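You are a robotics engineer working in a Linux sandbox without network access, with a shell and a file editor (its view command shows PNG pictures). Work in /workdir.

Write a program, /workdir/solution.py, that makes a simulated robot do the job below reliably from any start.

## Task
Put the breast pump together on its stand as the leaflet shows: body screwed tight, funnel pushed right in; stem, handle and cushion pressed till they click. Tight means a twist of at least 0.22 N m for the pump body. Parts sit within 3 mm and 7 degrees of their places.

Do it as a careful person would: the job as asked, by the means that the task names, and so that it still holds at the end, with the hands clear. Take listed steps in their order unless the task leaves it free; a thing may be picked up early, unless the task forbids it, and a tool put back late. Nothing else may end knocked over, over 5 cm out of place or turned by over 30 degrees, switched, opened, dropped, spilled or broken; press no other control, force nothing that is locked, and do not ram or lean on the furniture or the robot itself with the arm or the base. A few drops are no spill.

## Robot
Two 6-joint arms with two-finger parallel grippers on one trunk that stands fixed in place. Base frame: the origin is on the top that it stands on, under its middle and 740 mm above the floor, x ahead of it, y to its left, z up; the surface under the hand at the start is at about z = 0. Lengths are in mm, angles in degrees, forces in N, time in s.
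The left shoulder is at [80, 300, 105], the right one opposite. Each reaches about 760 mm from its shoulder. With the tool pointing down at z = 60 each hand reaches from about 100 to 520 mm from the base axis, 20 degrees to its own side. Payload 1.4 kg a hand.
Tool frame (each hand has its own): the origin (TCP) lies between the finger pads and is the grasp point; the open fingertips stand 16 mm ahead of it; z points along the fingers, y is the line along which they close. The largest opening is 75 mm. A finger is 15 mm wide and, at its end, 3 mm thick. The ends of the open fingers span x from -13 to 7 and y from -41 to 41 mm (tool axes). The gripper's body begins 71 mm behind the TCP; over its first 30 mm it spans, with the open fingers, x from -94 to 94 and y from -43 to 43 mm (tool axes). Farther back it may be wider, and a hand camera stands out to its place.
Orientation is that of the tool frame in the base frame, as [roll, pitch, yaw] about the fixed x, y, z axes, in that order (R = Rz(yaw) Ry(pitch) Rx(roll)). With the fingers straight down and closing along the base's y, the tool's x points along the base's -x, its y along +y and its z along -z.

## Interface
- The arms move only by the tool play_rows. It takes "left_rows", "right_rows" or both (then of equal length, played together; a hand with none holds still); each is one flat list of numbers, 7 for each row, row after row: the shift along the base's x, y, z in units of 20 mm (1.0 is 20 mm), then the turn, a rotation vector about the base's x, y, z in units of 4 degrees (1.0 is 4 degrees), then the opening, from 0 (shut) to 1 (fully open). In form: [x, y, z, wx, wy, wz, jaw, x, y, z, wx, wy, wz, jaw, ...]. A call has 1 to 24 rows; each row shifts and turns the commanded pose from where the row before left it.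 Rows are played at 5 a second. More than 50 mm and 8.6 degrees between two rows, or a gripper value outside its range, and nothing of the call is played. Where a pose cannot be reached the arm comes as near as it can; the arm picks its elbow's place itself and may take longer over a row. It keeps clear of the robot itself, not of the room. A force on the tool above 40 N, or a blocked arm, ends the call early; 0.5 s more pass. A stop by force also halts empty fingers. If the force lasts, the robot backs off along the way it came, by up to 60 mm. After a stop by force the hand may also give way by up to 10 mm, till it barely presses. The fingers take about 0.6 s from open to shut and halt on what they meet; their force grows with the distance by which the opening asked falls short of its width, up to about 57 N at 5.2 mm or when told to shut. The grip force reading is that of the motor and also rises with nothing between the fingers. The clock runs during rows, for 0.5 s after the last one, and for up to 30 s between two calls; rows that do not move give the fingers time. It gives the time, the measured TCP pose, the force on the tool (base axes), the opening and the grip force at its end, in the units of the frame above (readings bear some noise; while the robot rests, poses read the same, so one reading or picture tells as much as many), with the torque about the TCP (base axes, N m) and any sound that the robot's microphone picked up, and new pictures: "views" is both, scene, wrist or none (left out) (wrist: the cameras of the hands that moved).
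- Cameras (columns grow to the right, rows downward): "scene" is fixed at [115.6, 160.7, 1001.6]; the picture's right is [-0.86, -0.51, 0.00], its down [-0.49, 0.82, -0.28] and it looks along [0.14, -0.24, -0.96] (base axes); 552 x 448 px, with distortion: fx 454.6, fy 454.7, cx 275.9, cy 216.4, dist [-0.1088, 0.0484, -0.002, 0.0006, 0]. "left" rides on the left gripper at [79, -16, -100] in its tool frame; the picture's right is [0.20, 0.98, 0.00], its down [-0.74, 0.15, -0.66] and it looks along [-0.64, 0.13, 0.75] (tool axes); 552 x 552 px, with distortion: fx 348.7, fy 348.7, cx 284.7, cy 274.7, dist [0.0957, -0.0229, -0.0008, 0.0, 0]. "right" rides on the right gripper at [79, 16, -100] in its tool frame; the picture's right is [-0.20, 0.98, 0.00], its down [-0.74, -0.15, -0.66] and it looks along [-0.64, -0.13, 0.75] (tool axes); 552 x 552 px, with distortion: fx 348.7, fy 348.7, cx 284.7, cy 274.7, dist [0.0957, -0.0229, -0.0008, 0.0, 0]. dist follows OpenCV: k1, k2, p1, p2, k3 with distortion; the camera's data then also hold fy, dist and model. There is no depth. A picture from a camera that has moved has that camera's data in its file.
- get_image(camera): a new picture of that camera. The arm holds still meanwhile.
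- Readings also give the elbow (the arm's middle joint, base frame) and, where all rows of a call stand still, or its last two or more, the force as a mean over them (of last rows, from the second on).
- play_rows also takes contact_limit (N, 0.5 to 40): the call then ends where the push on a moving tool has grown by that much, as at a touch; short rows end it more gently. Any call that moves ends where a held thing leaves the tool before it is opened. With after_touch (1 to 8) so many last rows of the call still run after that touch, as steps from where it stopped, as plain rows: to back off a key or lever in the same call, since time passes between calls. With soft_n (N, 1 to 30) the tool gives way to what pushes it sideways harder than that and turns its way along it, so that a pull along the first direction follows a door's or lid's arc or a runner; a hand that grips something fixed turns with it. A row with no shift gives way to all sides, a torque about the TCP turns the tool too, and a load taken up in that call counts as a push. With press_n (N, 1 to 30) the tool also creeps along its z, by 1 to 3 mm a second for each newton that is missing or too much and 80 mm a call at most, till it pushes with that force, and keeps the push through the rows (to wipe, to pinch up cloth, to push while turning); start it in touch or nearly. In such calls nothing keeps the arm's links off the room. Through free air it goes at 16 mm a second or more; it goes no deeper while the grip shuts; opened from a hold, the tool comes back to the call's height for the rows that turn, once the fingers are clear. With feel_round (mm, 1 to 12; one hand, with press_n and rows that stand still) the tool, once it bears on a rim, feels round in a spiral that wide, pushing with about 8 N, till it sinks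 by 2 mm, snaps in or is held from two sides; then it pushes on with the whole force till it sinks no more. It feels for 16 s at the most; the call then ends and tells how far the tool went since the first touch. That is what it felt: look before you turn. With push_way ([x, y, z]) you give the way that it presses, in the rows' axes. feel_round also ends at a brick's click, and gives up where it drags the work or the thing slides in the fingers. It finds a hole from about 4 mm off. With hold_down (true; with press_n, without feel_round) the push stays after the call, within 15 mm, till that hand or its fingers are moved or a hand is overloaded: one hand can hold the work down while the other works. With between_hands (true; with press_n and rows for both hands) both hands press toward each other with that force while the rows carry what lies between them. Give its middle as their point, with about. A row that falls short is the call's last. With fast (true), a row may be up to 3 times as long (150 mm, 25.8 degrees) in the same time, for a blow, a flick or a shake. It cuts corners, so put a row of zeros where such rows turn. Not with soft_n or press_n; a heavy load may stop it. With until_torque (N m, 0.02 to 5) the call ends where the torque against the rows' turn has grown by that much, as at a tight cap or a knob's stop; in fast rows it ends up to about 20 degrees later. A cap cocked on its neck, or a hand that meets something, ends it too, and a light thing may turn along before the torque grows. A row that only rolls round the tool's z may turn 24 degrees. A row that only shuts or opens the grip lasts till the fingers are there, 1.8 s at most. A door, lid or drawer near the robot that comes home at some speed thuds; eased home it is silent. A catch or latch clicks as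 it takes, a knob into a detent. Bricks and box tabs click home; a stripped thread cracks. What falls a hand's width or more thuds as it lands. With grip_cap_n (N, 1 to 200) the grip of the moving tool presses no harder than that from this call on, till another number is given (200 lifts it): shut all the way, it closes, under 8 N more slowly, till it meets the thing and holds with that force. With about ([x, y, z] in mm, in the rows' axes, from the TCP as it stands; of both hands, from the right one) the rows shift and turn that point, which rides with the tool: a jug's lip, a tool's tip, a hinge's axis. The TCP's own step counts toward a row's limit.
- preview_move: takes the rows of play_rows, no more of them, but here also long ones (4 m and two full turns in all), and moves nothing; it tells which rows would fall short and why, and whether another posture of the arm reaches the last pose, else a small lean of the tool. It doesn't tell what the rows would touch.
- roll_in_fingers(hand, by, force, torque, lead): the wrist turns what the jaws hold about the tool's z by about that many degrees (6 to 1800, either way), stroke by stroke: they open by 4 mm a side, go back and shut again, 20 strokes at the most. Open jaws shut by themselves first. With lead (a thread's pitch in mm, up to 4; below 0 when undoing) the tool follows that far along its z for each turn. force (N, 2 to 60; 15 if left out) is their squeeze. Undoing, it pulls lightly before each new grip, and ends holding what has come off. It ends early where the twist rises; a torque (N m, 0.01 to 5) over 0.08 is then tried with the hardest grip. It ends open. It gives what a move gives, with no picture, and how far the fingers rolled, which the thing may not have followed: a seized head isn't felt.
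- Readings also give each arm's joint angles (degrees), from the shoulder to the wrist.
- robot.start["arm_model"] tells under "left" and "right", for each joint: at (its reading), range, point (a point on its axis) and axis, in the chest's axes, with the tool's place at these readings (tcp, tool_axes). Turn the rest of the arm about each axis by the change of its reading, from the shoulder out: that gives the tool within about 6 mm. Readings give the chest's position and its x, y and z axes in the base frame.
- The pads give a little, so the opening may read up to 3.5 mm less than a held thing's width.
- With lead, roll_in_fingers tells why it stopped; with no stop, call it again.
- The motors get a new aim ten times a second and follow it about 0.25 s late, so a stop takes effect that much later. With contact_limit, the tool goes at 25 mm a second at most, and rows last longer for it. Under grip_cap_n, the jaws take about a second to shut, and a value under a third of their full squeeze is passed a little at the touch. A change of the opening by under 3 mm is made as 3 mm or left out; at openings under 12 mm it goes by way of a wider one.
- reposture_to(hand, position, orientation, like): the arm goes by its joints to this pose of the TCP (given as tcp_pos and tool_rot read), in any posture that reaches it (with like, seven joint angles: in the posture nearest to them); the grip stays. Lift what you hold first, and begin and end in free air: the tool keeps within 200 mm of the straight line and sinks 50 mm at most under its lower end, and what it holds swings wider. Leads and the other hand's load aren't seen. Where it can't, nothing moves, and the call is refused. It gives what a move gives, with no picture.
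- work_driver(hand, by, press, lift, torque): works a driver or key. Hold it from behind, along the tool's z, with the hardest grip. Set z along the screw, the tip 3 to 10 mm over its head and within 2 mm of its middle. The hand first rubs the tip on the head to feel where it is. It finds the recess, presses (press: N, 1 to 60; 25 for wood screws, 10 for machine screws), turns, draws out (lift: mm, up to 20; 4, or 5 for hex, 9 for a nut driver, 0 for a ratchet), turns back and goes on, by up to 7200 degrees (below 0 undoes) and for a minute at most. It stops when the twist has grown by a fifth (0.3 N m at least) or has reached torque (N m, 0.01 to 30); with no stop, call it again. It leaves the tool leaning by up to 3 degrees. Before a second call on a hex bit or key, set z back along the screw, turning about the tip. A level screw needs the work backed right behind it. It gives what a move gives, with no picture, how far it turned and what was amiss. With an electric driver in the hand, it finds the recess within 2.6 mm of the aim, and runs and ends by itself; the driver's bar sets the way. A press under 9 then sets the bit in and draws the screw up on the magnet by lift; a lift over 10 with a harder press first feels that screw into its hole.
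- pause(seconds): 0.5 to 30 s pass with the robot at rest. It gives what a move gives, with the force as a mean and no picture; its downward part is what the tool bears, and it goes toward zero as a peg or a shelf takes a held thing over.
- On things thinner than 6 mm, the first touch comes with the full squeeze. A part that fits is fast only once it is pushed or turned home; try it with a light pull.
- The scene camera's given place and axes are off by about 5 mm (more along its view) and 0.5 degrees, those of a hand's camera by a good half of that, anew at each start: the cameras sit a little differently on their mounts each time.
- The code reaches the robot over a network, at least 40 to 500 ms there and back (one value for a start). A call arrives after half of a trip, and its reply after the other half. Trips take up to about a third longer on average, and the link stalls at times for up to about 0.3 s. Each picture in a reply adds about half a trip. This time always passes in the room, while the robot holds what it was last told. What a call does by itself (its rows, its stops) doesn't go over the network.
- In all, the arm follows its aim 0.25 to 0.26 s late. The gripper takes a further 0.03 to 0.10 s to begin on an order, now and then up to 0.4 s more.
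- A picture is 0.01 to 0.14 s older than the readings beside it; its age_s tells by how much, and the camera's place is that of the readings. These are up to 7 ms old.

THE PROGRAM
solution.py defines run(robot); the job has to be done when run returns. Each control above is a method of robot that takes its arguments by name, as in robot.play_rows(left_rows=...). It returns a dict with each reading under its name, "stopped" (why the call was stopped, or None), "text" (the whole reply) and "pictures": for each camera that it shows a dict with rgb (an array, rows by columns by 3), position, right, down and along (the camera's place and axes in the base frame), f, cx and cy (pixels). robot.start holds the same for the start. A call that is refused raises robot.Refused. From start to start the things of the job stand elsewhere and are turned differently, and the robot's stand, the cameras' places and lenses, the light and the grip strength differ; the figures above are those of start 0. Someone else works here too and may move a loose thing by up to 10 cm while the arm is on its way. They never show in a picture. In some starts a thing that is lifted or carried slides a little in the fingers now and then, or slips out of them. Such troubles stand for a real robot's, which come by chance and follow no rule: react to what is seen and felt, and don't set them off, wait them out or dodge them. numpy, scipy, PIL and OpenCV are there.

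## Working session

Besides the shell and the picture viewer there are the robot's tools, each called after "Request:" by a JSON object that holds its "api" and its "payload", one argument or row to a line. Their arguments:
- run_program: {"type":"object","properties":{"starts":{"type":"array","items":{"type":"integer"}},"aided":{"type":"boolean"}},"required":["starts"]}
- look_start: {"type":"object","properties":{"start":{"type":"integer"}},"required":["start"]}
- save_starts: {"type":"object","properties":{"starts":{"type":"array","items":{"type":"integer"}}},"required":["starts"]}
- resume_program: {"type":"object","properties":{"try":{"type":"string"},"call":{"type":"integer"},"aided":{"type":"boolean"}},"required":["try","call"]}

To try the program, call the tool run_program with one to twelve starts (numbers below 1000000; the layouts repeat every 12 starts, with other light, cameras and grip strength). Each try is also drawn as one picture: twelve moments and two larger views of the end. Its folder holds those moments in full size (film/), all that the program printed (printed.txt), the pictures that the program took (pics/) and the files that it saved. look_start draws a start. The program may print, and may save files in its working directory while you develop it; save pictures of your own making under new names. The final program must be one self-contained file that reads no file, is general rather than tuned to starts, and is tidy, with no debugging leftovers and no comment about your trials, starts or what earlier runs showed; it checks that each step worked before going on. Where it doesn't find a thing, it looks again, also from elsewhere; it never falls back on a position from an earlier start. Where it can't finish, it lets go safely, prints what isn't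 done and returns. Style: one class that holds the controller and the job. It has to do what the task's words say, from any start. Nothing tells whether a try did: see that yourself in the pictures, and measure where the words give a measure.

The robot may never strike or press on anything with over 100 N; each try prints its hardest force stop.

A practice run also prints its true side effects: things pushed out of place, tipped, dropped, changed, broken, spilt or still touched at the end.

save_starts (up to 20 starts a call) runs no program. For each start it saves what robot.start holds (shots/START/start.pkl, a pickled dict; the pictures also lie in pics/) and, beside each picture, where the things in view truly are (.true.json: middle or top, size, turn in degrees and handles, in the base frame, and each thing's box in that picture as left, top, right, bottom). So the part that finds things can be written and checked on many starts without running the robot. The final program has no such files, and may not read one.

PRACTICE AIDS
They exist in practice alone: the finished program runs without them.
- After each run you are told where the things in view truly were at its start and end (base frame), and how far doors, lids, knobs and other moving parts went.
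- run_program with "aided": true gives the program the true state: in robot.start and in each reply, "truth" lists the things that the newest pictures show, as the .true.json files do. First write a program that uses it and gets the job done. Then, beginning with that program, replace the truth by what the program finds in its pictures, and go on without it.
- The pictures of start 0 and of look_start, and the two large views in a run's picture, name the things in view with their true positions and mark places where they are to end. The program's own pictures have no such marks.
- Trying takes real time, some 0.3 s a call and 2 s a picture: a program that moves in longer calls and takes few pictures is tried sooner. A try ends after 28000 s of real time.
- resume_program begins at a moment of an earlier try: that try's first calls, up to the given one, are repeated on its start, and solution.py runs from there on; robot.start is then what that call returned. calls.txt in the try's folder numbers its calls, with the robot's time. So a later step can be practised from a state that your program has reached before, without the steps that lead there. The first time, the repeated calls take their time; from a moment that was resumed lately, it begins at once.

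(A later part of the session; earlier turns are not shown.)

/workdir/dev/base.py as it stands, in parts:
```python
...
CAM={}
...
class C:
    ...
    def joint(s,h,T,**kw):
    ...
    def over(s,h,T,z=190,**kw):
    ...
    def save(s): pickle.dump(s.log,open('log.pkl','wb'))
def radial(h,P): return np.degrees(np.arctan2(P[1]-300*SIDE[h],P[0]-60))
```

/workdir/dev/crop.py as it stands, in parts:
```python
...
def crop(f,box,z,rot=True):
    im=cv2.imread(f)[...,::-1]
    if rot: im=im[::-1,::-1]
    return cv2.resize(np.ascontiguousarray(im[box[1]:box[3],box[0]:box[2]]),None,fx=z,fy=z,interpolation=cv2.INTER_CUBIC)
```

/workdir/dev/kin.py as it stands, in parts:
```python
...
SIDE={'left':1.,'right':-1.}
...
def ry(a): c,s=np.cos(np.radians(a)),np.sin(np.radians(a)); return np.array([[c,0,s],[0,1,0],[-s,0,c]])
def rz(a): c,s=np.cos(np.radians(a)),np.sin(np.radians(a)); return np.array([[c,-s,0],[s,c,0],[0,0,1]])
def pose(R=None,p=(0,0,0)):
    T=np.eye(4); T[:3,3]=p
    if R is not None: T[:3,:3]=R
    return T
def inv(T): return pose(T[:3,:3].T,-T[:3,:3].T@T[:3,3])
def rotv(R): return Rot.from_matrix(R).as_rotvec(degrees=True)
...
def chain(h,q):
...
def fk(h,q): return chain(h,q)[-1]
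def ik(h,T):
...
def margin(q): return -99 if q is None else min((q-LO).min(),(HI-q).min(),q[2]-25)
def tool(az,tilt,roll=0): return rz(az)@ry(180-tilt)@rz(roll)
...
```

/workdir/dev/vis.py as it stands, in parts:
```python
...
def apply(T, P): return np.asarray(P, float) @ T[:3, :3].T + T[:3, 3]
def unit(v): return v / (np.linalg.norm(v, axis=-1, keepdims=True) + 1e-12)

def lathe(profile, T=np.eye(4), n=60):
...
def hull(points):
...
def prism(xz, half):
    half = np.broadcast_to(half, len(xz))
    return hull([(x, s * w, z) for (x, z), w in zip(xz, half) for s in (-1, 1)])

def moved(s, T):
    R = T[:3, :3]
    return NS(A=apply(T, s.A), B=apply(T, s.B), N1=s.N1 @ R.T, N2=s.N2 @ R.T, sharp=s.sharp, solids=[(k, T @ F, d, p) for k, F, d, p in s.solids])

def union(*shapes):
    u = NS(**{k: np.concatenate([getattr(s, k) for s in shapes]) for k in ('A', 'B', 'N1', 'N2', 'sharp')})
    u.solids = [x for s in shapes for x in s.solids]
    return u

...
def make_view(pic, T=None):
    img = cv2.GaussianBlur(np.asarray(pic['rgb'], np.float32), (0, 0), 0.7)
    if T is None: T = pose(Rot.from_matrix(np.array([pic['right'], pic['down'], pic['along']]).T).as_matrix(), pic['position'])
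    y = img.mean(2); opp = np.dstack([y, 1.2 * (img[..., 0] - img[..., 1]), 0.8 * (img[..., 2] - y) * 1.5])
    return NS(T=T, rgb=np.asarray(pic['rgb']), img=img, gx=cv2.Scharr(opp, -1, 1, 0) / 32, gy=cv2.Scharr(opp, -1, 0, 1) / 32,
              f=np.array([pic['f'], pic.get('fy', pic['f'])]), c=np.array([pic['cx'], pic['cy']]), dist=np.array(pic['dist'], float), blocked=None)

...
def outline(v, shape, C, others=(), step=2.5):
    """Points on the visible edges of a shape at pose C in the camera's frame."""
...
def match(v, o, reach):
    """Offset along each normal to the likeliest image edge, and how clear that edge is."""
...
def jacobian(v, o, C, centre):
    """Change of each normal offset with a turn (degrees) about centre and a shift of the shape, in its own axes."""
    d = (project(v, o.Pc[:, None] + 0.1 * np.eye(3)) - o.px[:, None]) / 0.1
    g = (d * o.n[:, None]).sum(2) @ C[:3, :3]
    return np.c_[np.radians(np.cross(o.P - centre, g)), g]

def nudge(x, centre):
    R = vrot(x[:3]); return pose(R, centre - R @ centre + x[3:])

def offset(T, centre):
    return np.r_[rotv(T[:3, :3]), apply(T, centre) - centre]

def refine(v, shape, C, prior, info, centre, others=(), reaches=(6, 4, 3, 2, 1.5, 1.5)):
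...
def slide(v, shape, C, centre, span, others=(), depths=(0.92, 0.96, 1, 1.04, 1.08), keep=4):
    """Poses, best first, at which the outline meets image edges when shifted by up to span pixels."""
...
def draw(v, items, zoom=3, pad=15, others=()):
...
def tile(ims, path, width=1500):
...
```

View /workdir/pics/m.png

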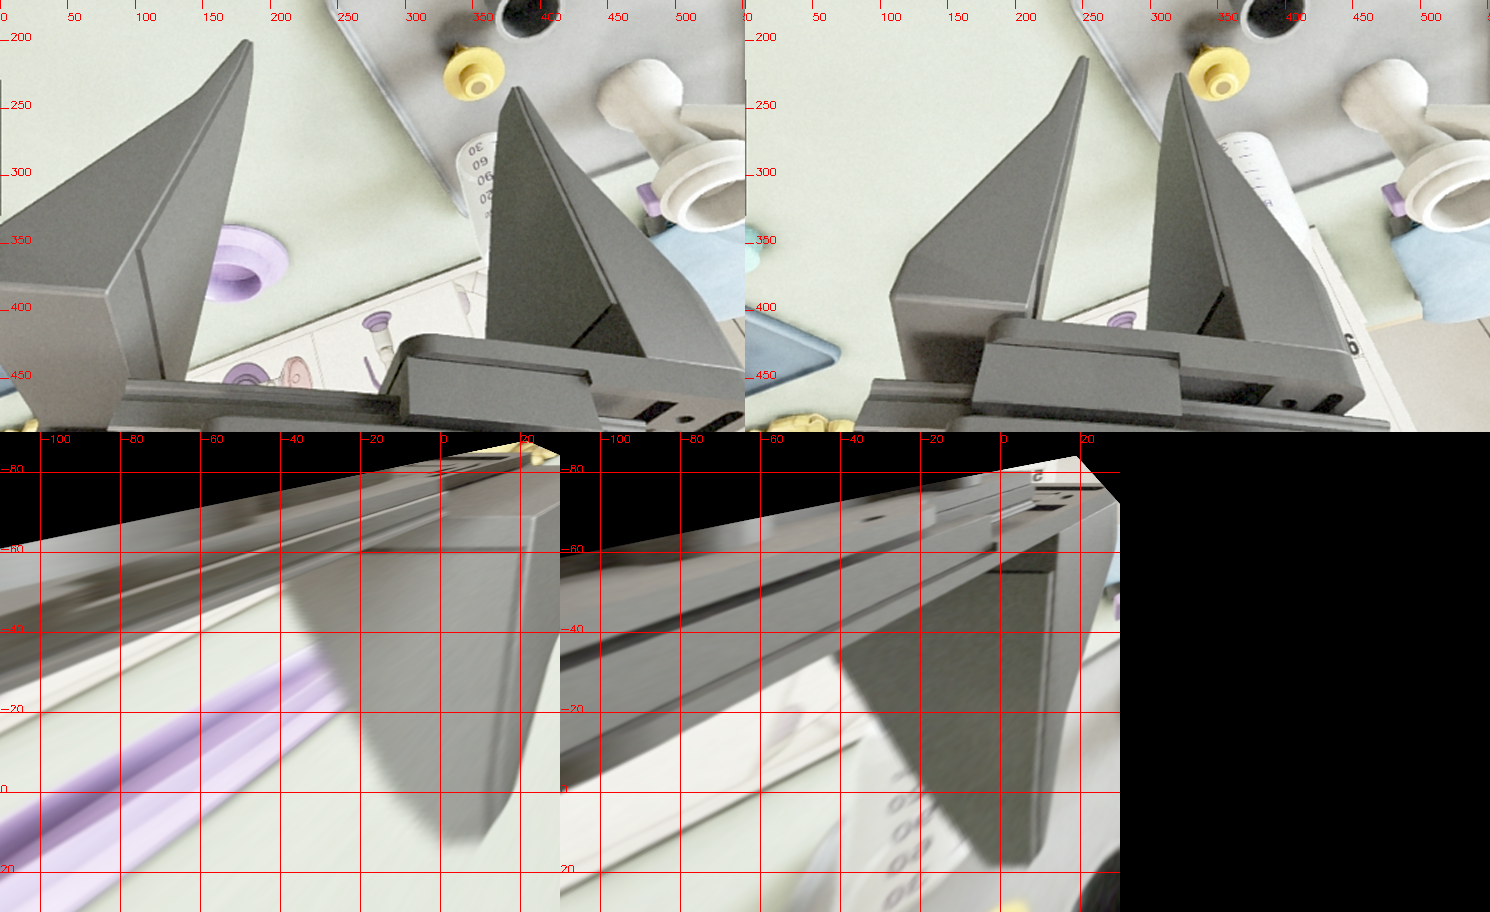

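```bash
cd /workdir/dev; cat > m4.py <<'EOF'
from base import *
from vis import *
def only(s,k): return NS(A=s.A[k],B=s.B[k],N1=s.N1[k],N2=s.N2[k],sharp=s.sharp[k],solids=s.solids)
def finger(p):
    secs=[[(p.a0,0,p.z0),(p.b0,0,p.z0),(p.b0,p.t0,p.z0),(p.a0,p.t0,p.z0)],
          [(p.a1,0,p.z1),(p.b1,0,p.z1),(p.b1,p.t1,p.z1),(p.a1,p.t1,p.z1)],
          [(p.a2,0,p.z2),(p.b2,0,p.z2),(p.b2,p.t2,p.z2),(p.a2,p.t2,p.z2)],
          [(p.a3,0,-50),(p.b3,0,-50),(p.b3,p.t3,-50),(p.a3,p.t3,-50)]]
    s=union(*[hull(a+b) for a,b in zip(secs,secs[1:])])
    return only(s,(np.abs(s.A[:,2]-s.B[:,2])>1e-6)|(np.abs(s.A[:,2]-p.z0)<1e-6))
def jaws(p,gap):
    f=finger(NS(**p)); M=np.diag([1.,-1,1,1])
    a=moved(f,pose(None,(0,gap/2+p['g'],0))); s=union(a,moved(a,M)); s.sharp=s.sharp&False
    return s
def first_fix(): pass
P=dict(a0=5,b0=-6,t0=2.5,z0=16,a1=7,b1=-10,t1=3.5,z1=11,a2=8,b2=-22,t2=8,z2=-8,a3=11,b3=-52,t3=26,g=0)
cams=[]
log=pickle.load(open('/workdir/runs/005_start0/log.pkl','rb'))
cams.append(NS(h='left',pics=[(make_view(log[i]['pictures']['left']),log[i]['left_finger_gap']) for i in (4,5,6,7)]))
cams.append(NS(h='right',pics=[(make_view(log[i]['pictures']['right']),log[i]['right_finger_gap']) for i in (14,15,16,17)]))
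for s in range(1,12):
    d=pickle.load(open(f'/workdir/shots/{s}/start.pkl','rb'))
    for h in SIDE: cams.append(NS(h=h,pics=[(make_view(d['pictures'][h]),d[h+'_finger_gap'])]))
for c in cams:
    c.C0=inv(CAM[c.h]); c.ctr=CAM[c.h][:3,3]; v,gap=c.pics[0]; S=jaws(P,gap)
    info=np.diag([1/.4**2]*3+[1/3**2]*3)
    c.C=max((refine(v,S,c.C0@pose(None,d),c.C0,info,c.ctr,reaches=(14,10,8,6,4,3)) for d in [(0,0,0),(3,0,0),(-3,0,0),(0,3,0),(0,-3,0)]),key=lambda r:r.quality).C
keys=list(P); K=len(keys); n=len(cams); P0=dict(P)
for reach in (8,6,5,4,3,3,2,2,1.5,1.5):
    rows=[]
    for i,c in enumerate(cams):
        for v,gap in c.pics:
            S=jaws(P,gap); o=outline(v,S,c.C); off,clear=match(v,o,reach); J=jacobian(v,o,c.C,c.ctr)
            F=np.zeros((len(off),K+6*n)); F[:,K+6*i:K+6*i+6]=J
            for k,key in enumerate(keys):
                D=jaws({**P,key:P[key]+.02},gap)
                if len(D.A)!=len(S.A): print('topology',key); continue
                F[:,k]=((D.A[o.e]+(D.B[o.e]-D.A[o.e])*o.s[:,None]-o.P)*J[:,3:]).sum(1)/.02
            rows.append((F,off,o.w*clear*(o.px[:,1]<400)))
    F,off,w0=(np.concatenate(a) for a in zip(*rows)); x=np.zeros(K+6*n)
    info=np.r_[np.full(K,1/3**2),np.tile([1/.3**2]*3+[1/2**2]*3,n)]
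    x0=np.r_[[P0[k]-P[k] for k in keys],np.concatenate([offset(inv(c.C)@c.C0,c.ctr) for c in cams])]
    for _ in range(5):
        w=w0/(1+((off-F@x)/(0.35*reach))**2)**2*0.25
        x=np.linalg.solve(F.T@(F*w[:,None])+np.diag(info),F.T@(w*off)+info*x0)
    for k,d in zip(keys,x): P[k]+=d
    for i,c in enumerate(cams): c.C=c.C@nudge(x[K+6*i:K+6*i+6],c.ctr)
print({k:round(float(v),2) for k,v in P.items()})
E=np.array([offset(inv(c.C0)@c.C,c.ctr) for c in cams]); print(E[:6]); print(E.mean(0),E.std(0),np.abs(E).max(0))
print([round(refine(c.pics[0][0],jaws(P,c.pics[0][1]),c.C,c.C,np.eye(6),c.ctr,reaches=(1.5,)).quality,2) for c in cams])
tile([draw(v,[(jaws(P,g),c.C)],1.4) for c in cams[:2] for v,g in c.pics[::2]],'/workdir/pics/m.png')
EOF
time python3 m4.py
```

```text
{'a0': 5.48, 'b0': -5.12, 't0': 2.56, 'z0': 17.16, 'a1': 6.13, 'b1': -13.12, 't1': 3.42, 'z1': 10.01, 'a2': 6.36, 'b2': -27.7, 't2': 6.97, 'z2': -11.18, 'a3': 6.67, 'b3': -45.1, 't3': 22.84, 'g': 0.5}
[[ 0.07  0.03 -0.33  1.73 -1.02  1.48]
 [ 0.41  0.06  0.09 -2.11 -2.23  2.66]
 [ 0.18  0.22 -0.07  2.89 -0.77  0.49]
 [ 0.2  -0.02 -0.03  0.58 -1.5   1.67]
 [-0.07 -0.12  0.06 -0.46  0.64  1.48]
 [ 0.13 -0.08 -0.06 -0.31 -1.08  2.13]]
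[ 0.07 -0.01 -0.02 -0.13 -0.24 -0.14] [0.13 0.09 0.12 2.08 1.9  2.78] [0.41 0.22 0.33 3.66 5.44 7.71]
[np.float64(0.81), np.float64(0.77), np.float64(0.8), np.float64(0.74), np.float64(0.79), np.float64(0.74), np.float64(0.8), np.float64(0.79), np.float64(0.79), np.float64(0.73), np.float64(0.78), np.float64(0.48), np.float64(0.76), np.float64(0.78), np.float64(0.78), np.float64(0.71), np.float64(0.7), np.float64(0.81), np.float64(0.79), np.float64(0.71), np.float64(0.72), np.float64(0.77), np.float64(0.82), np.float64(0.75)]
real	0m5.739s
user	0m6.843s
sys	0m0.396s
```

View /workdir/pics/m.png

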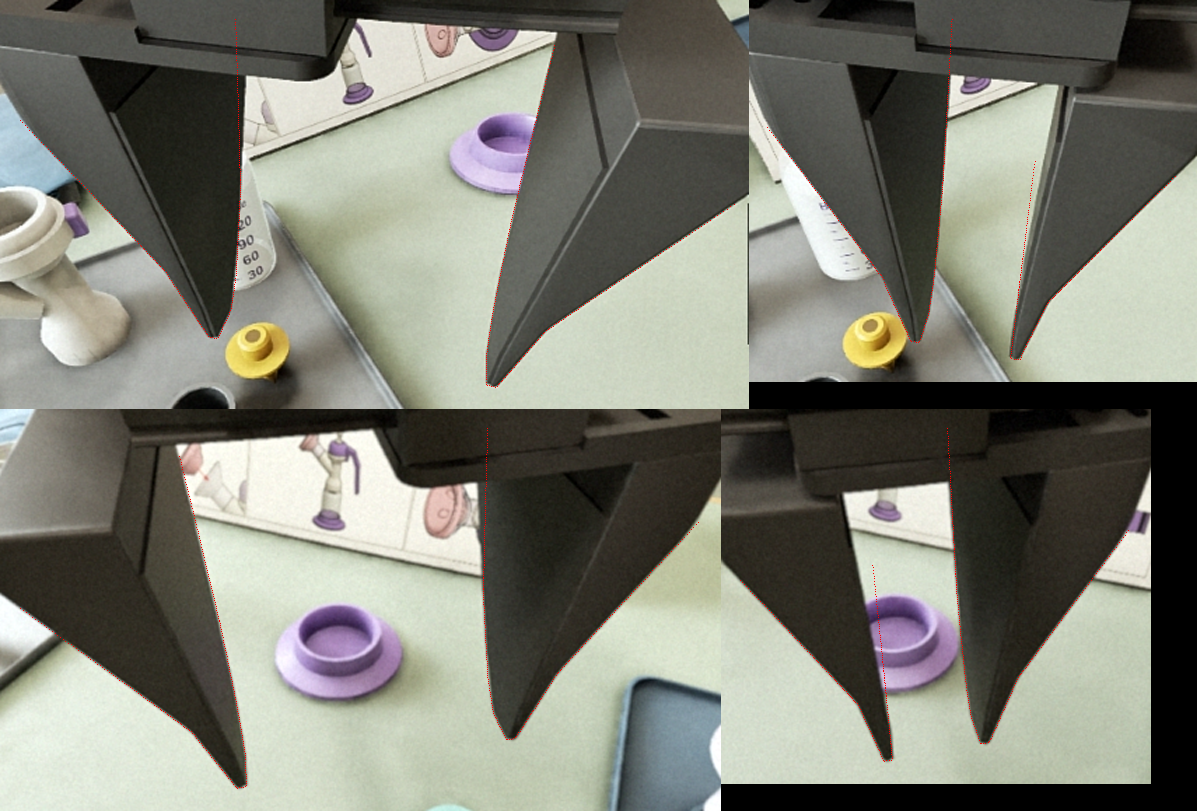

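```bash
cd /workdir/dev; python3 - <<'EOF'
s=open('m4.py').read()
s=s.replace("    s=union(*[hull(a+b)","    secs=[[(x,y+p.k*(16-z)/66+p.m*x/50,z) for x,y,z in sec] for sec in secs]\n    s=union(*[hull(a+b)")
s=s.replace("P=dict(a0=5,b0=-6,t0=2.5,z0=16,a1=7,b1=-10,t1=3.5,z1=11,a2=8,b2=-22,t2=8,z2=-8,a3=11,b3=-52,t3=26,g=0)","P=dict(a0=5.5,b0=-5,t0=2.5,z0=16.5,a1=6,b1=-13,t1=3.4,z1=10,a2=6.3,b2=-27,t2=6,z2=-11,a3=6.5,b3=-52,t3=21,g=0,k=2,m=0)")
s=s.replace("x0=np.r_[[P0","info[keys.index('m')]=100\n    x0=np.r_[[P0")
open('m4.py','w').write(s)
EOF
python3 m4.py | sed 's/np.float64//g'; python3 -c "
from PIL import Image
i=Image.open('../pics/m.png'); i.crop((700,0,i.width,i.height)).save('../pics/m.png')"
```

```text
{'a0': 6.4, 'b0': -4.06, 't0': 2.76, 'z0': 15.49, 'a1': 6.09, 'b1': -14.54, 't1': 4.22, 'z1': 6.49, 'a2': 6.29, 'b2': -29.95, 't2': 6.49, 'z2': -11.28, 'a3': 6.25, 'b3': -60.01, 't3': 21.1, 'g': -0.15, 'k': 2.77, 'm': 0.03}
[[ 0.12  0.07 -0.33  1.86 -0.95  1.17]
 [ 0.3   0.11  0.09 -1.96 -2.32  2.22]
 [ 0.23  0.22 -0.14  2.96 -0.85  0.44]
 [ 0.11 -0.04  0.01  0.8  -1.5   1.35]
 [-0.01 -0.1  -0.02 -0.47  0.56  1.5 ]
 [ 0.06 -0.05 -0.04 -0.34 -1.15  2.28]]
[ 0.08 -0.   -0.03 -0.2  -0.22  0.02] [0.13 0.1  0.12 2.26 1.98 3.13] [0.34 0.22 0.33 3.81 5.52 8.24]
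[(0.87), (0.86), (0.87), (0.81), (0.85), (0.83), (0.87), (0.83), (0.86), (0.8), (0.87), (0.82), (0.81), (0.84), (0.85), (0.83), (0.85), (0.87), (0.87), (0.83), (0.84), (0.82), (0.87), (0.81)]
```

View /workdir/pics/m.png

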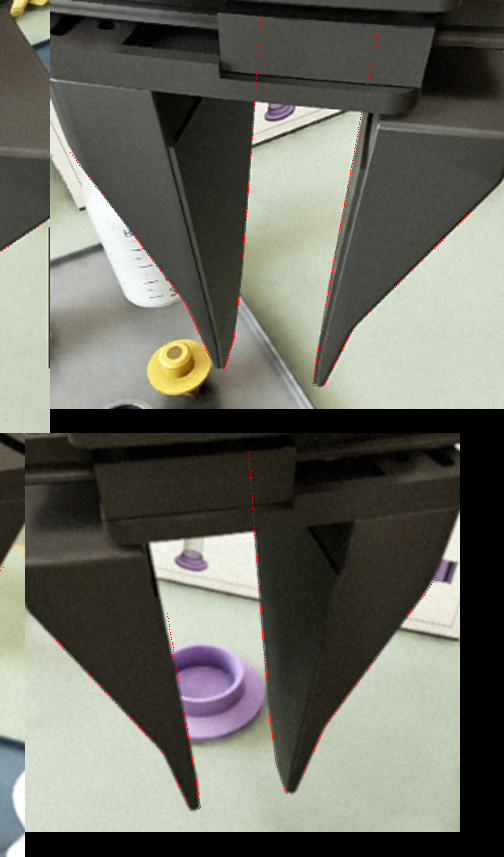

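```bash
cd /workdir/dev; cat > shapes.py <<'EOF'
from vis import *
def only(s,k): return NS(A=s.A[k],B=s.B[k],N1=s.N1[k],N2=s.N2[k],sharp=s.sharp[k],solids=s.solids)
def box(x0,x1,h,z0,z1): return prism([(x0,z0),(x1,z0),(x1,z1),(x0,z1)],h)
def bar(a,b,t,h):
    a,b=np.array(a,float),np.array(b,float); d=unit(b-a); n=np.array([-d[1],d[0]])*t/2
    return prism([a-n,b-n,b+n,a+n],h)
def _finger():
    secs=[[(x,y-0.15+0.042*(16-z),z) for x,y in ((a,0),(b,0),(b,t),(a,t))] for a,b,t,z in ((6.4,-4.1,2.76,15.5),(6.1,-14.5,4.22,6.5),(6.3,-30,6.5,-11.3),(6.25,-60,21.1,-50))]
    s=union(*[hull(a+b) for a,b in zip(secs,secs[1:])]); s.sharp[:]=False
    return only(s,(np.abs(s.A[:,2]-s.B[:,2])>1e-6)|(s.A[:,2]>15))
FINGER=_finger()
def jaws(gap):
    a=moved(FINGER,pose(None,(0,gap/2,0))); return union(a,moved(a,np.diag([1.,-1,1,1])))
PALM=box(-94,12,75,-110,-50)
PORT=pose(ry(-55),(0,0,39.5))
SH=dict(
 stand=lathe([(0,0),(46,0),(46,2.9),(32,11),(29.5,24),(26.7,24),(26.7,2.5),(0,2.5)]),
 bottle=lathe([(0,0),(21.5,0),(25,3.1),(25,75.5),(15.8,82.9),(15.8,96),(13.5,96),(13.5,81),(0,81)]),
 body=union(lathe([(0,16),(17.2,16),(17.2,0),(21.5,0),(21.5,13.9),(13.5,28.8),(13.5,63.9),(24.8,76),(24.8,86.1),(21.6,86.1),(21.6,93),(20.6,94),(17.3,94),(17.3,76.8),(0,76.8)]),
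      lathe([(0,8.5),(14.6,8.5),(14.6,52.3),(11.7,52.3),(11.7,30),(0,30)],PORT),box(20,29.5,5.4,72.5,85.4)),
 valve=lathe([(0,0),(4.5,0),(8.9,15),(9.2,15),(12.9,17.6),(12.9,24.1),(16.5,24.1),(16.5,26.1),(8.1,26.1),(8.1,35.8),(6.9,37),(3.9,37),(3.9,26.1),(0,26.1)]),
 diaphragm=lathe([(0,0),(13.9,0),(17,4.1),(17,16.5),(20.5,16.5),(20.5,18.5),(6.5,18.5),(6.5,28.8),(5.3,30),(0,30)]),
 stem=lathe([(0,11),(6.7,11),(6.7,0),(9.5,0),(9.5,15.6),(4.2,18.8),(4.2,27.8),(6,28.8),(6,31.8),(5.2,33),(0,33)]),
 funnel=lathe([(8.1,0),(11,0),(11,25.8),(13.3,25.8),(13.3,47),(29.3,67.1),(29.3,70),(26.2,70),(10.4,48.6),(10.4,27.8),(8.1,27.8)]),
 cushion=lathe([(8,0),(9.9,0),(26.5,21.1),(29.5,21.1),(29.5,27.5),(28,29),(24.5,29),(8,3.2)]),
 handle=union(lathe([(21.8,0),(24.5,0),(24.5,10.7),(22.3,16.8),(19,20.3),(12,22),(9.9,22),(9.9,19),(21.8,9)]),bar((20.8,14),(42,10.6),6,8.2),bar((40.8,10.6),(60.2,-23.2),5,8.2),bar((60.2,-23.2),(66.7,-81),5,8.2)))
NAME=dict(stand='pump stand',bottle='milk collecting bottle',body='pump body',valve='duckbill valve',diaphragm='pump diaphragm',stem='pull stem',funnel='pump funnel',cushion='funnel cushion',handle='pump handle')
MID=dict(stand=(0,0,12),bottle=(0,0,48),body=(-10.8,0,47),valve=(0,0,18.5),diaphragm=(0,0,15),stem=(0,0,16.5),funnel=(0,0,35),cushion=(0,0,14.5),handle=(22.5,0,-30))
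def truepose(name,L):
    t=[t for t in L['truth'] if t['name']==NAME[name]]
    if not t or t[0]['tilt']>2: return None
    t=t[0]; R=rz(t['yaw']); c=np.array(t['centre']); c[2]=t['foot_top_z'][0]+t['size'][2]/2
    return pose(R,c-R@np.array(MID[name]))
def mount(h,pics):
    from base import CAM
    C0=inv(CAM[h]); ctr=CAM[h][:3,3]; info=np.diag([1/.25**2]*3+[1/3**2]*3); v,gap=pics[0]; S=jaws(gap)
    r=max((refine(v,S,C0@pose(None,d),C0,info,ctr,reaches=(14,10,8,6,4,3,2,1.5)) for d in [(0,0,0),(4,0,0),(-4,0,0),(0,4,0),(0,-4,0),(0,0,4),(0,0,-4)]),key=lambda r:r.quality)
    C=r.C
    for v,gap in pics[1:]:
        info=info+r.H; r=refine(v,jaws(gap),C,C,info,ctr,reaches=(4,3,2,1.5)); C=r.C
    return inv(C)
EOF
cat > m5.py <<'EOF'
from base import *
from shapes import *
import sys
from scipy.optimize import least_squares
log=pickle.load(open(sys.argv[1]+'/log.pkl','rb')); res={}
for h in SIDE:
    Ls=[L for L in log if h in L['pictures'] and L[h+'_finger_gap']>70]
    vs=[make_view(L['pictures'][h]) for L in Ls]
    M=mount(h,[(v,L[h+'_finger_gap']) for v,L in zip(vs,Ls)][:4]); print(h,'mount',offset(inv(CAM[h])@M,np.zeros(3)))
    ot=moved(union(jaws(74),PALM),inv(M)).solids; D=[]
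    for L,v in zip(Ls,vs):
        Tr=v.T@inv(CAM[h]); C0=inv(Tr@M); parts=[]
        for n in SH:
            T=truepose(n,L)
            if T is None or n=='valve': continue
            o=outline(v,SH[n],C0@T,ot)
            if o.shown>.5 and np.linalg.norm((C0@T)[:3,3])<330: parts.append((np.linalg.norm((C0@T)[:3,3]),n,T))
        if not parts: continue
        parts.sort(key=lambda a:a[0]); S=union(*[moved(SH[n],T) for _,n,T in parts]); ctr=apply(parts[0][2],MID[parts[0][1]])
        info=np.diag([1/3**2]*3+[1/10**2]*3)
        r=max((refine(v,S,C,C0,info,ctr,ot,(10,8,6,4,3,2,1.5,1.5)) for C in slide(v,S,C0,ctr,45,ot,keep=5)),key=lambda r:r.quality)
        Tt=inv(r.C)@inv(M); q=ik(h,Tr)
        D.append(NS(q=q,Tr=Tr,Tt=Tt,C=r.C,H=r.H,ctr=ctr,M=M,n=len(parts),quality=r.quality))
        if r.quality>.45 and len(parts)>1 and '-v' in sys.argv: print(len(parts),round(r.quality,2),q.round(),'dpos',(Tt-Tr)[:3,3].round(1),'drot',rotv(Tt[:3,:3]@Tr[:3,:3].T).round(1),'dq',(ik(h,Tt)-q).round(1))
    res[h]=[d for d in D if d.quality>.45]
pickle.dump(res,open(sys.argv[1]+'/cam.pkl','wb'))
EOF
time python3 m5.py ../runs/004_start1 -v
```

```text
left mount [-0.28 -0.02  0.26  0.39  2.6   1.61]
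2 0.7 [  3. -23. 129.  35.  90.  -0.] dpos [-0.3  2.  -0.7] drot [1.7 1.1 1.3] dq [ 1.1  1.  -1.   1.2  2.7  0.8]
2 0.7 [ 2. 23. 75. 77. 90. -0.] dpos [-0.6  0.3  1.6] drot [ 2.5  0.4 -0.3] dq [ 1.1  0.4 -0.9  1.   2.5  0.6]
2 0.66 [ -9. -11. 116.  47.  68. -36.] dpos [-1.5  0.9 -1.3] drot [1.9 1.5 0.9] dq [ 1.3  0.6 -0.8  1.1  2.9  1. ]
2 0.7 [ 14. -16. 124.  33.  80. -12.] dpos [ 0.   1.5 -1.2] drot [2.2 0.7 1.1] dq [ 1.2  0.8 -1.   1.3  3.   0.6]
2 0.66 [19. 21. 74. 75. 90. -1.] dpos [0.6 2.  1.4] drot [2.8 0.  0.1] dq [ 0.9  1.1 -1.8  1.7  2.7  0.5]
2 0.66 [ 13. -23. 146.  12.  89.  -2.] dpos [ 1.2  1.2 -0.6] drot [1.9 0.3 1.9] dq [ 1.7  0.9 -0.8  0.7  3.8  1.2]
right mount [ 0.11  0.06  0.08  1.67  1.46 -0.98]
2 0.63 [ 29. -44. 156.  24.  88.  -2.] dpos [-3.   1.4  6.6] drot [ 1.3 -0.9 -0.4] dq [ 0.7 -2.5 -0.   1.1  0.3  1.2]
4 0.47 [-16. -39. 154.  20.  87.  -3.] dpos [-2.6  0.6  7.8] drot [ 0.2 -1.7 -0.2] dq [-0.6 -2.9  0.1  1.3 -0.7  0.2]
2 0.49 [-23. -19. 138.  22.  80. -12.] dpos [ 3.  -3.2  4.3] drot [ 0.9 -1.2 -0.7] dq [-1.1  0.1 -0.6 -0.4 -1.3  0.5]
real	0m8.793s
user	0m8.630s
sys	0m0.307s
```

```bash
cd /workdir; cat > solution.py <<'EOF'
import sys; sys.path.insert(0,'/workdir/dev')
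from base import *
def run(robot):
    c=C(robot); tr={t['name']:np.array(t['centre']) for t in robot.start['truth']}
    rng=np.random.default_rng(1)
    for h in SIDE: c.joint(h,pose(tool(0,35),(300,300*SIDE[h],220)),say=False)
    for h,targets in (('left',[(tr['pump body']+tr['milk collecting bottle'])/2]*2+[tr['pump stand']]),('right',[(tr['pump funnel']+tr['funnel cushion'])/2]*2+[tr['pump stand'],(tr['pump funnel']+tr['pump stand'])/2])):
        k=0
        while k<22:
            P=targets[rng.integers(len(targets))]
            R=tool(radial(h,P)+rng.uniform(-50,50),rng.uniform(0,50),rng.uniform(-40,40))
            ray=np.array([0,-0.35,1.]); ray/=np.linalg.norm(ray)
            T=pose(R,P-R@(CAM[h][:3,3]+CAM[h][:3,:3]@ray*rng.uniform(200,290)))
            if margin(ik(h,T))<5 or T[2,3]<140 or (T@CAM[h])[2,3]<150 or T[0,3]>420 or T[0,3]<130: continue
            c.over(h,T,z=170,views='wrist',say=False); k+=1
        c.over(h,pose(tool(0,35),(300,300*SIDE[h],220)),say=False)
    c.save()
EOF
```

```text
(no output)
```

Request:
{"api": "run_program", "payload": {
  "starts": [2,8,9],
  "aided": true
}}

```text
start 2: the program ran to its end; ended at 141 s after 108 calls; force stops 0; side effects: none; picture: runs/006_start2/film.png
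truly, at the start (base frame, mm): pump stand middle [357.0, -36.0, 12.0], turned 11.0 degrees; milk collecting bottle middle [342.0, 235.0, 52.0], turned -93.0 degrees; duckbill valve middle [254.0, 161.0, 19.0], turned 124.0 degrees; pump diaphragm middle [222.0, -118.0, 15.0], turned 139.0 degrees; pump funnel middle [320.0, -228.0, 39.0], turned -91.0 degrees; pump body middle [337.0, 341.0, 51.0], turned -93.0 degrees; pull stem middle [242.0, -284.0, 21.0], turned -91.0 degrees; pump handle middle [382.0, -301.0, 56.0], turned -91.0 degrees; funnel cushion middle [306.0, -330.0, 19.0], turned -91.0 degrees; blue drying tray middle [314.0, -280.0, 53.0], turned -91.0 degrees; grey drying tray middle [290.0, 298.0, 16.0], turned -93.0 degrees; folded blue t-shirt middle [544.0, 394.0, 30.0], turned 91.0 degrees; yellow whale t-shirt middle [554.0, -397.0, 33.0], its own corners (two of the hem, then the upper outer ends) [[642.0, -362.0, 13.0], [560.0, -357.0, 2.0], [477.0, -329.0, 4.0], [589.0, -489.0, 1.0]], the middle of its top edge [473.0, -435.0, 6.0], 21% lying open; folded grey t-shirt middle [548.0, 401.0, 10.0], turned 89.0 degrees; breast pump leaflet middle [583.0, -30.0, 133.0], turned -87.0 degrees
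truly, at the end (base frame, mm): pump stand middle [357.0, -36.0, 12.0], turned 11.0 degrees; milk collecting bottle middle [342.0, 235.0, 52.0], turned -93.0 degrees; duckbill valve middle [254.0, 161.0, 19.0], turned 124.0 degrees; pump diaphragm middle [222.0, -118.0, 15.0], turned 139.0 degrees; pump funnel middle [320.0, -228.0, 39.0], turned -91.0 degrees; pump body middle [337.0, 341.0, 51.0], turned -93.0 degrees; pull stem middle [242.0, -284.0, 21.0], turned -91.0 degrees; pump handle middle [382.0, -301.0, 56.0], turned -91.0 degrees; funnel cushion middle [306.0, -330.0, 19.0], turned -91.0 degrees; blue drying tray middle [314.0, -280.0, 53.0], turned -91.0 degrees; grey drying tray middle [290.0, 298.0, 16.0], turned -93.0 degrees; folded blue t-shirt middle [544.0, 394.0, 30.0], turned 91.0 degrees; yellow whale t-shirt middle [554.0, -397.0, 33.0], its own corners (two of the hem, then the upper outer ends) [[642.0, -362.0, 13.0], [560.0, -357.0, 2.0], [477.0, -329.0, 4.0], [589.0, -489.0, 1.0]], the middle of its top edge [473.0, -435.0, 6.0], 21% lying open; folded grey t-shirt middle [548.0, 401.0, 10.0], turned 89.0 degrees; breast pump leaflet middle [583.0, -30.0, 133.0], turned -87.0 degrees

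start 8: the program ran to its end; ended at 139 s after 111 calls; force stops 0; side effects: none; picture: runs/006_start8/film.png
truly, at the start (base frame, mm): pump stand middle [305.0, -36.0, 12.0], turned 102.0 degrees; milk collecting bottle middle [394.0, 177.0, 52.0], turned -95.0 degrees; duckbill valve middle [255.0, 197.0, 23.0], turned -141.0 degrees; pump diaphragm middle [316.0, -190.0, 15.0], turned 88.0 degrees; pump funnel middle [381.0, -298.0, 39.0], turned -101.0 degrees; pump body middle [394.0, 283.0, 51.0], turned -95.0 degrees; pull stem middle [294.0, -339.0, 21.0], turned -101.0 degrees; pump handle middle [429.0, -381.0, 56.0], turned -101.0 degrees; funnel cushion middle [348.0, -395.0, 19.0], turned -101.0 degrees; blue drying tray middle [366.0, -348.0, 53.0], turned -101.0 degrees; grey drying tray middle [345.0, 242.0, 16.0], turned -95.0 degrees; folded blue t-shirt middle [594.0, 344.0, 30.0], turned 91.0 degrees; folded grey t-shirt middle [598.0, 351.0, 10.0], turned 89.0 degrees; yellow whale t-shirt middle [604.0, -447.0, 33.0], its own corners (two of the hem, then the upper outer ends) [[692.0, -412.0, 13.0], [610.0, -407.0, 2.0], [527.0, -379.0, 4.0], [639.0, -539.0, 1.0]], the middle of its top edge [523.0, -485.0, 6.0], 21% lying open; breast pump leaflet middle [621.0, -84.0, 133.0], turned -86.0 degrees
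truly, at the end (base frame, mm): pump stand middle [305.0, -36.0, 12.0], turned 102.0 degrees; milk collecting bottle middle [394.0, 177.0, 52.0], turned -95.0 degrees; duckbill valve middle [255.0, 197.0, 23.0], turned -141.0 degrees; pump diaphragm middle [316.0, -190.0, 15.0], turned 88.0 degrees; pump funnel middle [381.0, -298.0, 39.0], turned -101.0 degrees; pump body middle [394.0, 283.0, 51.0], turned -95.0 degrees; pull stem middle [294.0, -339.0, 21.0], turned -101.0 degrees; pump handle middle [429.0, -381.0, 56.0], turned -101.0 degrees; funnel cushion middle [348.0, -395.0, 19.0], turned -101.0 degrees; grey drying tray middle [345.0, 242.0, 16.0], turned -95.0 degrees; blue drying tray middle [366.0, -348.0, 53.0], turned -101.0 degrees; folded blue t-shirt middle [594.0, 344.0, 30.0], turned 91.0 degrees; folded grey t-shirt middle [598.0, 351.0, 10.0], turned 89.0 degrees; yellow whale t-shirt middle [604.0, -447.0, 33.0], its own corners (two of the hem, then the upper outer ends) [[692.0, -412.0, 13.0], [610.0, -407.0, 2.0], [527.0, -379.0, 4.0], [639.0, -539.0, 1.0]], the middle of its top edge [523.0, -485.0, 6.0], 21% lying open; breast pump leaflet middle [621.0, -84.0, 133.0], turned -86.0 degrees

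start 9: the program ran to its end; ended at 152 s after 108 calls; force stops 0; side effects: none; picture: runs/006_start9/film.png
truly, at the start (base frame, mm): pump stand middle [313.0, -48.0, 12.0], turned 99.0 degrees; milk collecting bottle middle [351.0, 212.0, 52.0], turned -93.0 degrees; duckbill valve middle [239.0, 199.0, 23.0], turned -120.0 degrees; pump diaphragm middle [162.0, -169.0, 15.0], turned -110.0 degrees; pump funnel middle [313.0, -217.0, 39.0], turned -91.0 degrees; pump body middle [346.0, 318.0, 51.0], turned -93.0 degrees; pull stem middle [235.0, -273.0, 21.0], turned -91.0 degrees; pump handle middle [375.0, -290.0, 56.0], turned -91.0 degrees; funnel cushion middle [299.0, -319.0, 19.0], turned -91.0 degrees; grey drying tray middle [299.0, 275.0, 16.0], turned -93.0 degrees; blue drying tray middle [307.0, -269.0, 53.0], turned -91.0 degrees; folded blue t-shirt middle [544.0, 394.0, 30.0], turned 91.0 degrees; folded grey t-shirt middle [548.0, 401.0, 10.0], turned 89.0 degrees; yellow whale t-shirt middle [554.0, -397.0, 33.0], its own corners (two of the hem, then the upper outer ends) [[642.0, -362.0, 13.0], [560.0, -357.0, 2.0], [477.0, -329.0, 4.0], [589.0, -489.0, 1.0]], the middle of its top edge [473.0, -435.0, 6.0], 21% lying open; breast pump leaflet middle [579.0, -39.0, 133.0], turned -93.0 degrees
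truly, at the end (base frame, mm): pump stand middle [313.0, -48.0, 12.0], turned 99.0 degrees; milk collecting bottle middle [351.0, 212.0, 52.0], turned -93.0 degrees; duckbill valve middle [239.0, 199.0, 23.0], turned -120.0 degrees; pump diaphragm middle [162.0, -169.0, 15.0], turned -110.0 degrees; pump funnel middle [313.0, -217.0, 39.0], turned -91.0 degrees; pump body middle [346.0, 318.0, 51.0], turned -93.0 degrees; pull stem middle [235.0, -273.0, 21.0], turned -91.0 degrees; pump handle middle [375.0, -290.0, 56.0], turned -91.0 degrees; funnel cushion middle [299.0, -319.0, 19.0], turned -91.0 degrees; grey drying tray middle [299.0, 275.0, 16.0], turned -93.0 degrees; blue drying tray middle [307.0, -269.0, 53.0], turned -91.0 degrees; folded blue t-shirt middle [544.0, 394.0, 30.0], turned 91.0 degrees; yellow whale t-shirt middle [554.0, -397.0, 33.0], its own corners (two of the hem, then the upper outer ends) [[642.0, -362.0, 13.0], [560.0, -357.0, 2.0], [477.0, -329.0, 4.0], [589.0, -489.0, 1.0]], the middle of its top edge [473.0, -435.0, 6.0], 21% lying open; folded grey t-shirt middle [548.0, 401.0, 10.0], turned 89.0 degrees; breast pump leaflet middle [579.0, -39.0, 133.0], turned -93.0 degrees
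```

```bash
cd /workdir/dev; cat > m6.py <<'EOF'
from base import *
from vis import *
import sys
from scipy.optimize import least_squares
def grav(h,q):
    F=chain(h,q); pts=[(apply(F[1],(0,0,132)),1.4,1),(apply(F[2],(130,0,50)),1.0,2),(apply(F[3],(50,0,30)),.45,3),(apply(F[4],(20,0,0)),.4,4),(apply(F[5],(60,0,0)),.6,5)]
    ax=[None,F[1][:3,1],F[2][:3,1],F[3][:3,1],F[4][:3,2]*SIDE[h],-F[5][:3,0]*SIDE[h]]; t=np.zeros(6)
    for j in range(1,6): t[j]=sum(ax[j]@np.cross((p-F[j][:3,3])/1000,(0,0,-9.81*m)) for p,m,l in pts if l>=j)
    return t
for run in sys.argv[1:]:
  res=pickle.load(open(run+'/cam.pkl','rb'))
  for h,D in res.items():
    for mode in ('offset','gravity','base'):
        def err(x,d):
            q=d.q+x[:6]
            if mode!='offset': q=q+grav(h,d.q)*np.r_[0,x[6:9],x[8],x[8]]
            T=fk(h,q)
            if mode=='base': T=nudge(x[9:15],np.array([60,300*SIDE[h],0.]))@T
            return offset(inv(d.C)@inv(T@d.M),d.ctr)
        def f(x):
            r=[np.linalg.cholesky(np.linalg.inv(np.linalg.inv(d.H+1e-4*np.eye(6))+np.diag([.3**2]*3+[.7**2]*3))).T@err(x,d) for d in D]
            return np.r_[np.concatenate(r),x[:6]/3,x[6:9]/1,x[9:12]/1,x[12:]/3]
        s=least_squares(f,np.zeros(15),loss='soft_l1'); E=np.array([err(s.x,d) for d in D])
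        print(run[-7:],h,len(D),mode.ljust(7),'cost',round(s.cost),'rms',(1.48*np.median(np.abs(E),0)).round(2),'x',s.x[:{'offset':6,'gravity':9,'base':15}[mode]].round(1))
EOF
for d in $(ls -d ../runs/* | tail -3); do python3 m5.py $d; done; python3 m6.py $(ls -d ../runs/* | tail -3)
```

```text
left mount [ 0.13  0.03  0.01 -0.56  0.64 -1.62]
right mount [ 0.12 -0.03  0.08  1.18  1.22 -2.23]
left mount [-0.02  0.08  0.18 -0.13  2.38 -6.58]
right mount [-0.19  0.15 -0.06  0.48 -1.26 -0.79]
left mount [ 0.04  0.08  0.07  1.52 -1.94  1.25]
right mount [-0.18  0.15  0.04  2.11  1.13 -6.95]
_start2 left 23 offset  cost 43 rms [0.23 0.19 0.29 0.8  1.03 1.47] x [ 0.8  0.4 -0.   0.6  1.1 -1.1]
_start2 left 23 gravity cost 28 rms [0.19 0.24 0.26 0.49 1.01 0.48] x [ 0.8  1.  -1.   0.8  1.1 -1.1 -0.1  0.2 -0.3]
_start2 left 23 base    cost 11 rms [0.07 0.12 0.12 0.26 0.51 0.3 ] x [ 0.  -0.5 -0.2  0.7  0.9 -1.7  0.   0.1  0.2  0.1  0.2 -0.   3.4 -3.5  0.3]
_start2 right 8 offset  cost 33 rms [0.66 0.47 1.12 1.39 1.7  3.47] x [ 0.   0.1  0.4 -0.6  0.4 -2.4]
_start2 right 8 gravity cost 30 rms [0.64 0.66 1.09 1.67 1.74 2.24] x [ 0.   0.9  0.6 -0.4  0.4 -2.5 -0.1 -0.1 -0.4]
_start2 right 8 base    cost 29 rms [0.67 0.65 1.09 1.65 0.8  2.15] x [ 0.1 -0.5  1.8 -0.4  0.3 -2.4 -0.1 -0.2 -0.3 -0.3  0.3  0.   2.1  0.3 -0. ]
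_start8 left 23 offset  cost 144 rms [0.11 0.22 0.23 1.04 1.77 4.43] x [ 0.1  2.4 -1.6  2.3  1.1 -0.5]
_start8 left 23 gravity cost 68 rms [0.16 0.53 0.25 0.83 1.38 0.65] x [ 0.1  3.9 -9.   3.5  1.  -0.5 -0.3  1.3 -1.9]
_start8 left 23 base    cost 19 rms [0.12 0.2  0.21 0.44 0.58 0.24] x [ 0.3  0.4 -0.1  2.6  0.8 -0.2 -0.   0.1  0.1  0.2 -0.5 -0.  13.9 -0.4  0. ]
_start8 right 14 offset  cost 112 rms [0.61 0.9  0.44 2.35 1.78 2.1 ] x [-1.2  2.1 -1.8  2.8 -0.6  1.4]
_start8 right 14 gravity cost 107 rms [0.58 0.98 0.47 2.07 1.49 1.98] x [-1.3  2.2 -9.2  3.  -0.7  1.3  0.   1.3 -0.5]
_start8 right 14 base    cost 47 rms [0.52 0.73 0.51 0.51 0.52 1.22] x [-0.   0.2  0.6  1.8 -0.9  2.6  0.1 -0.1  0.8 -0.4 -0.2 -0.   9.5 -5.3  2.2]
_start9 left 23 offset  cost 261 rms [0.11 0.27 0.12 1.11 4.67 5.45] x [-1.   4.3 -2.2  3.6 -1.1  0.9]
_start9 left 23 gravity cost 162 rms [0.38 0.63 0.16 1.38 4.13 0.99] x [-1.1  6.3 -8.4  4.9 -1.2  0.8 -0.6  1.1 -2.3]
_start9 left 23 base    cost 20 rms [0.08 0.16 0.13 0.42 0.64 0.24] x [-0.7 -0.5  0.2  5.2 -1.3  1.2  0.   0.1  0.4  0.3  0.4  0.1 21.1  0.3 -2. ]
_start9 right 12 offset  cost 112 rms [0.89 0.41 1.59 2.87 1.72 5.6 ] x [ 0.7 -0.8  0.6 -1.2  0.6  2.2]
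_start9 right 12 gravity cost 103 rms [0.66 0.48 1.33 2.68 1.76 6.23] x [ 0.7 -1.4  1.8 -1.3  0.6  2.4  0.2 -0.3  1.2]
_start9 right 12 base    cost 62 rms [0.82 0.59 1.32 2.2  1.33 4.12] x [ 0.   0.5 -5.4 -1.   0.8  2.   0.   0.8 -0.3 -0.2  0.5  0.  -9.3 -0.2  1.1]
```

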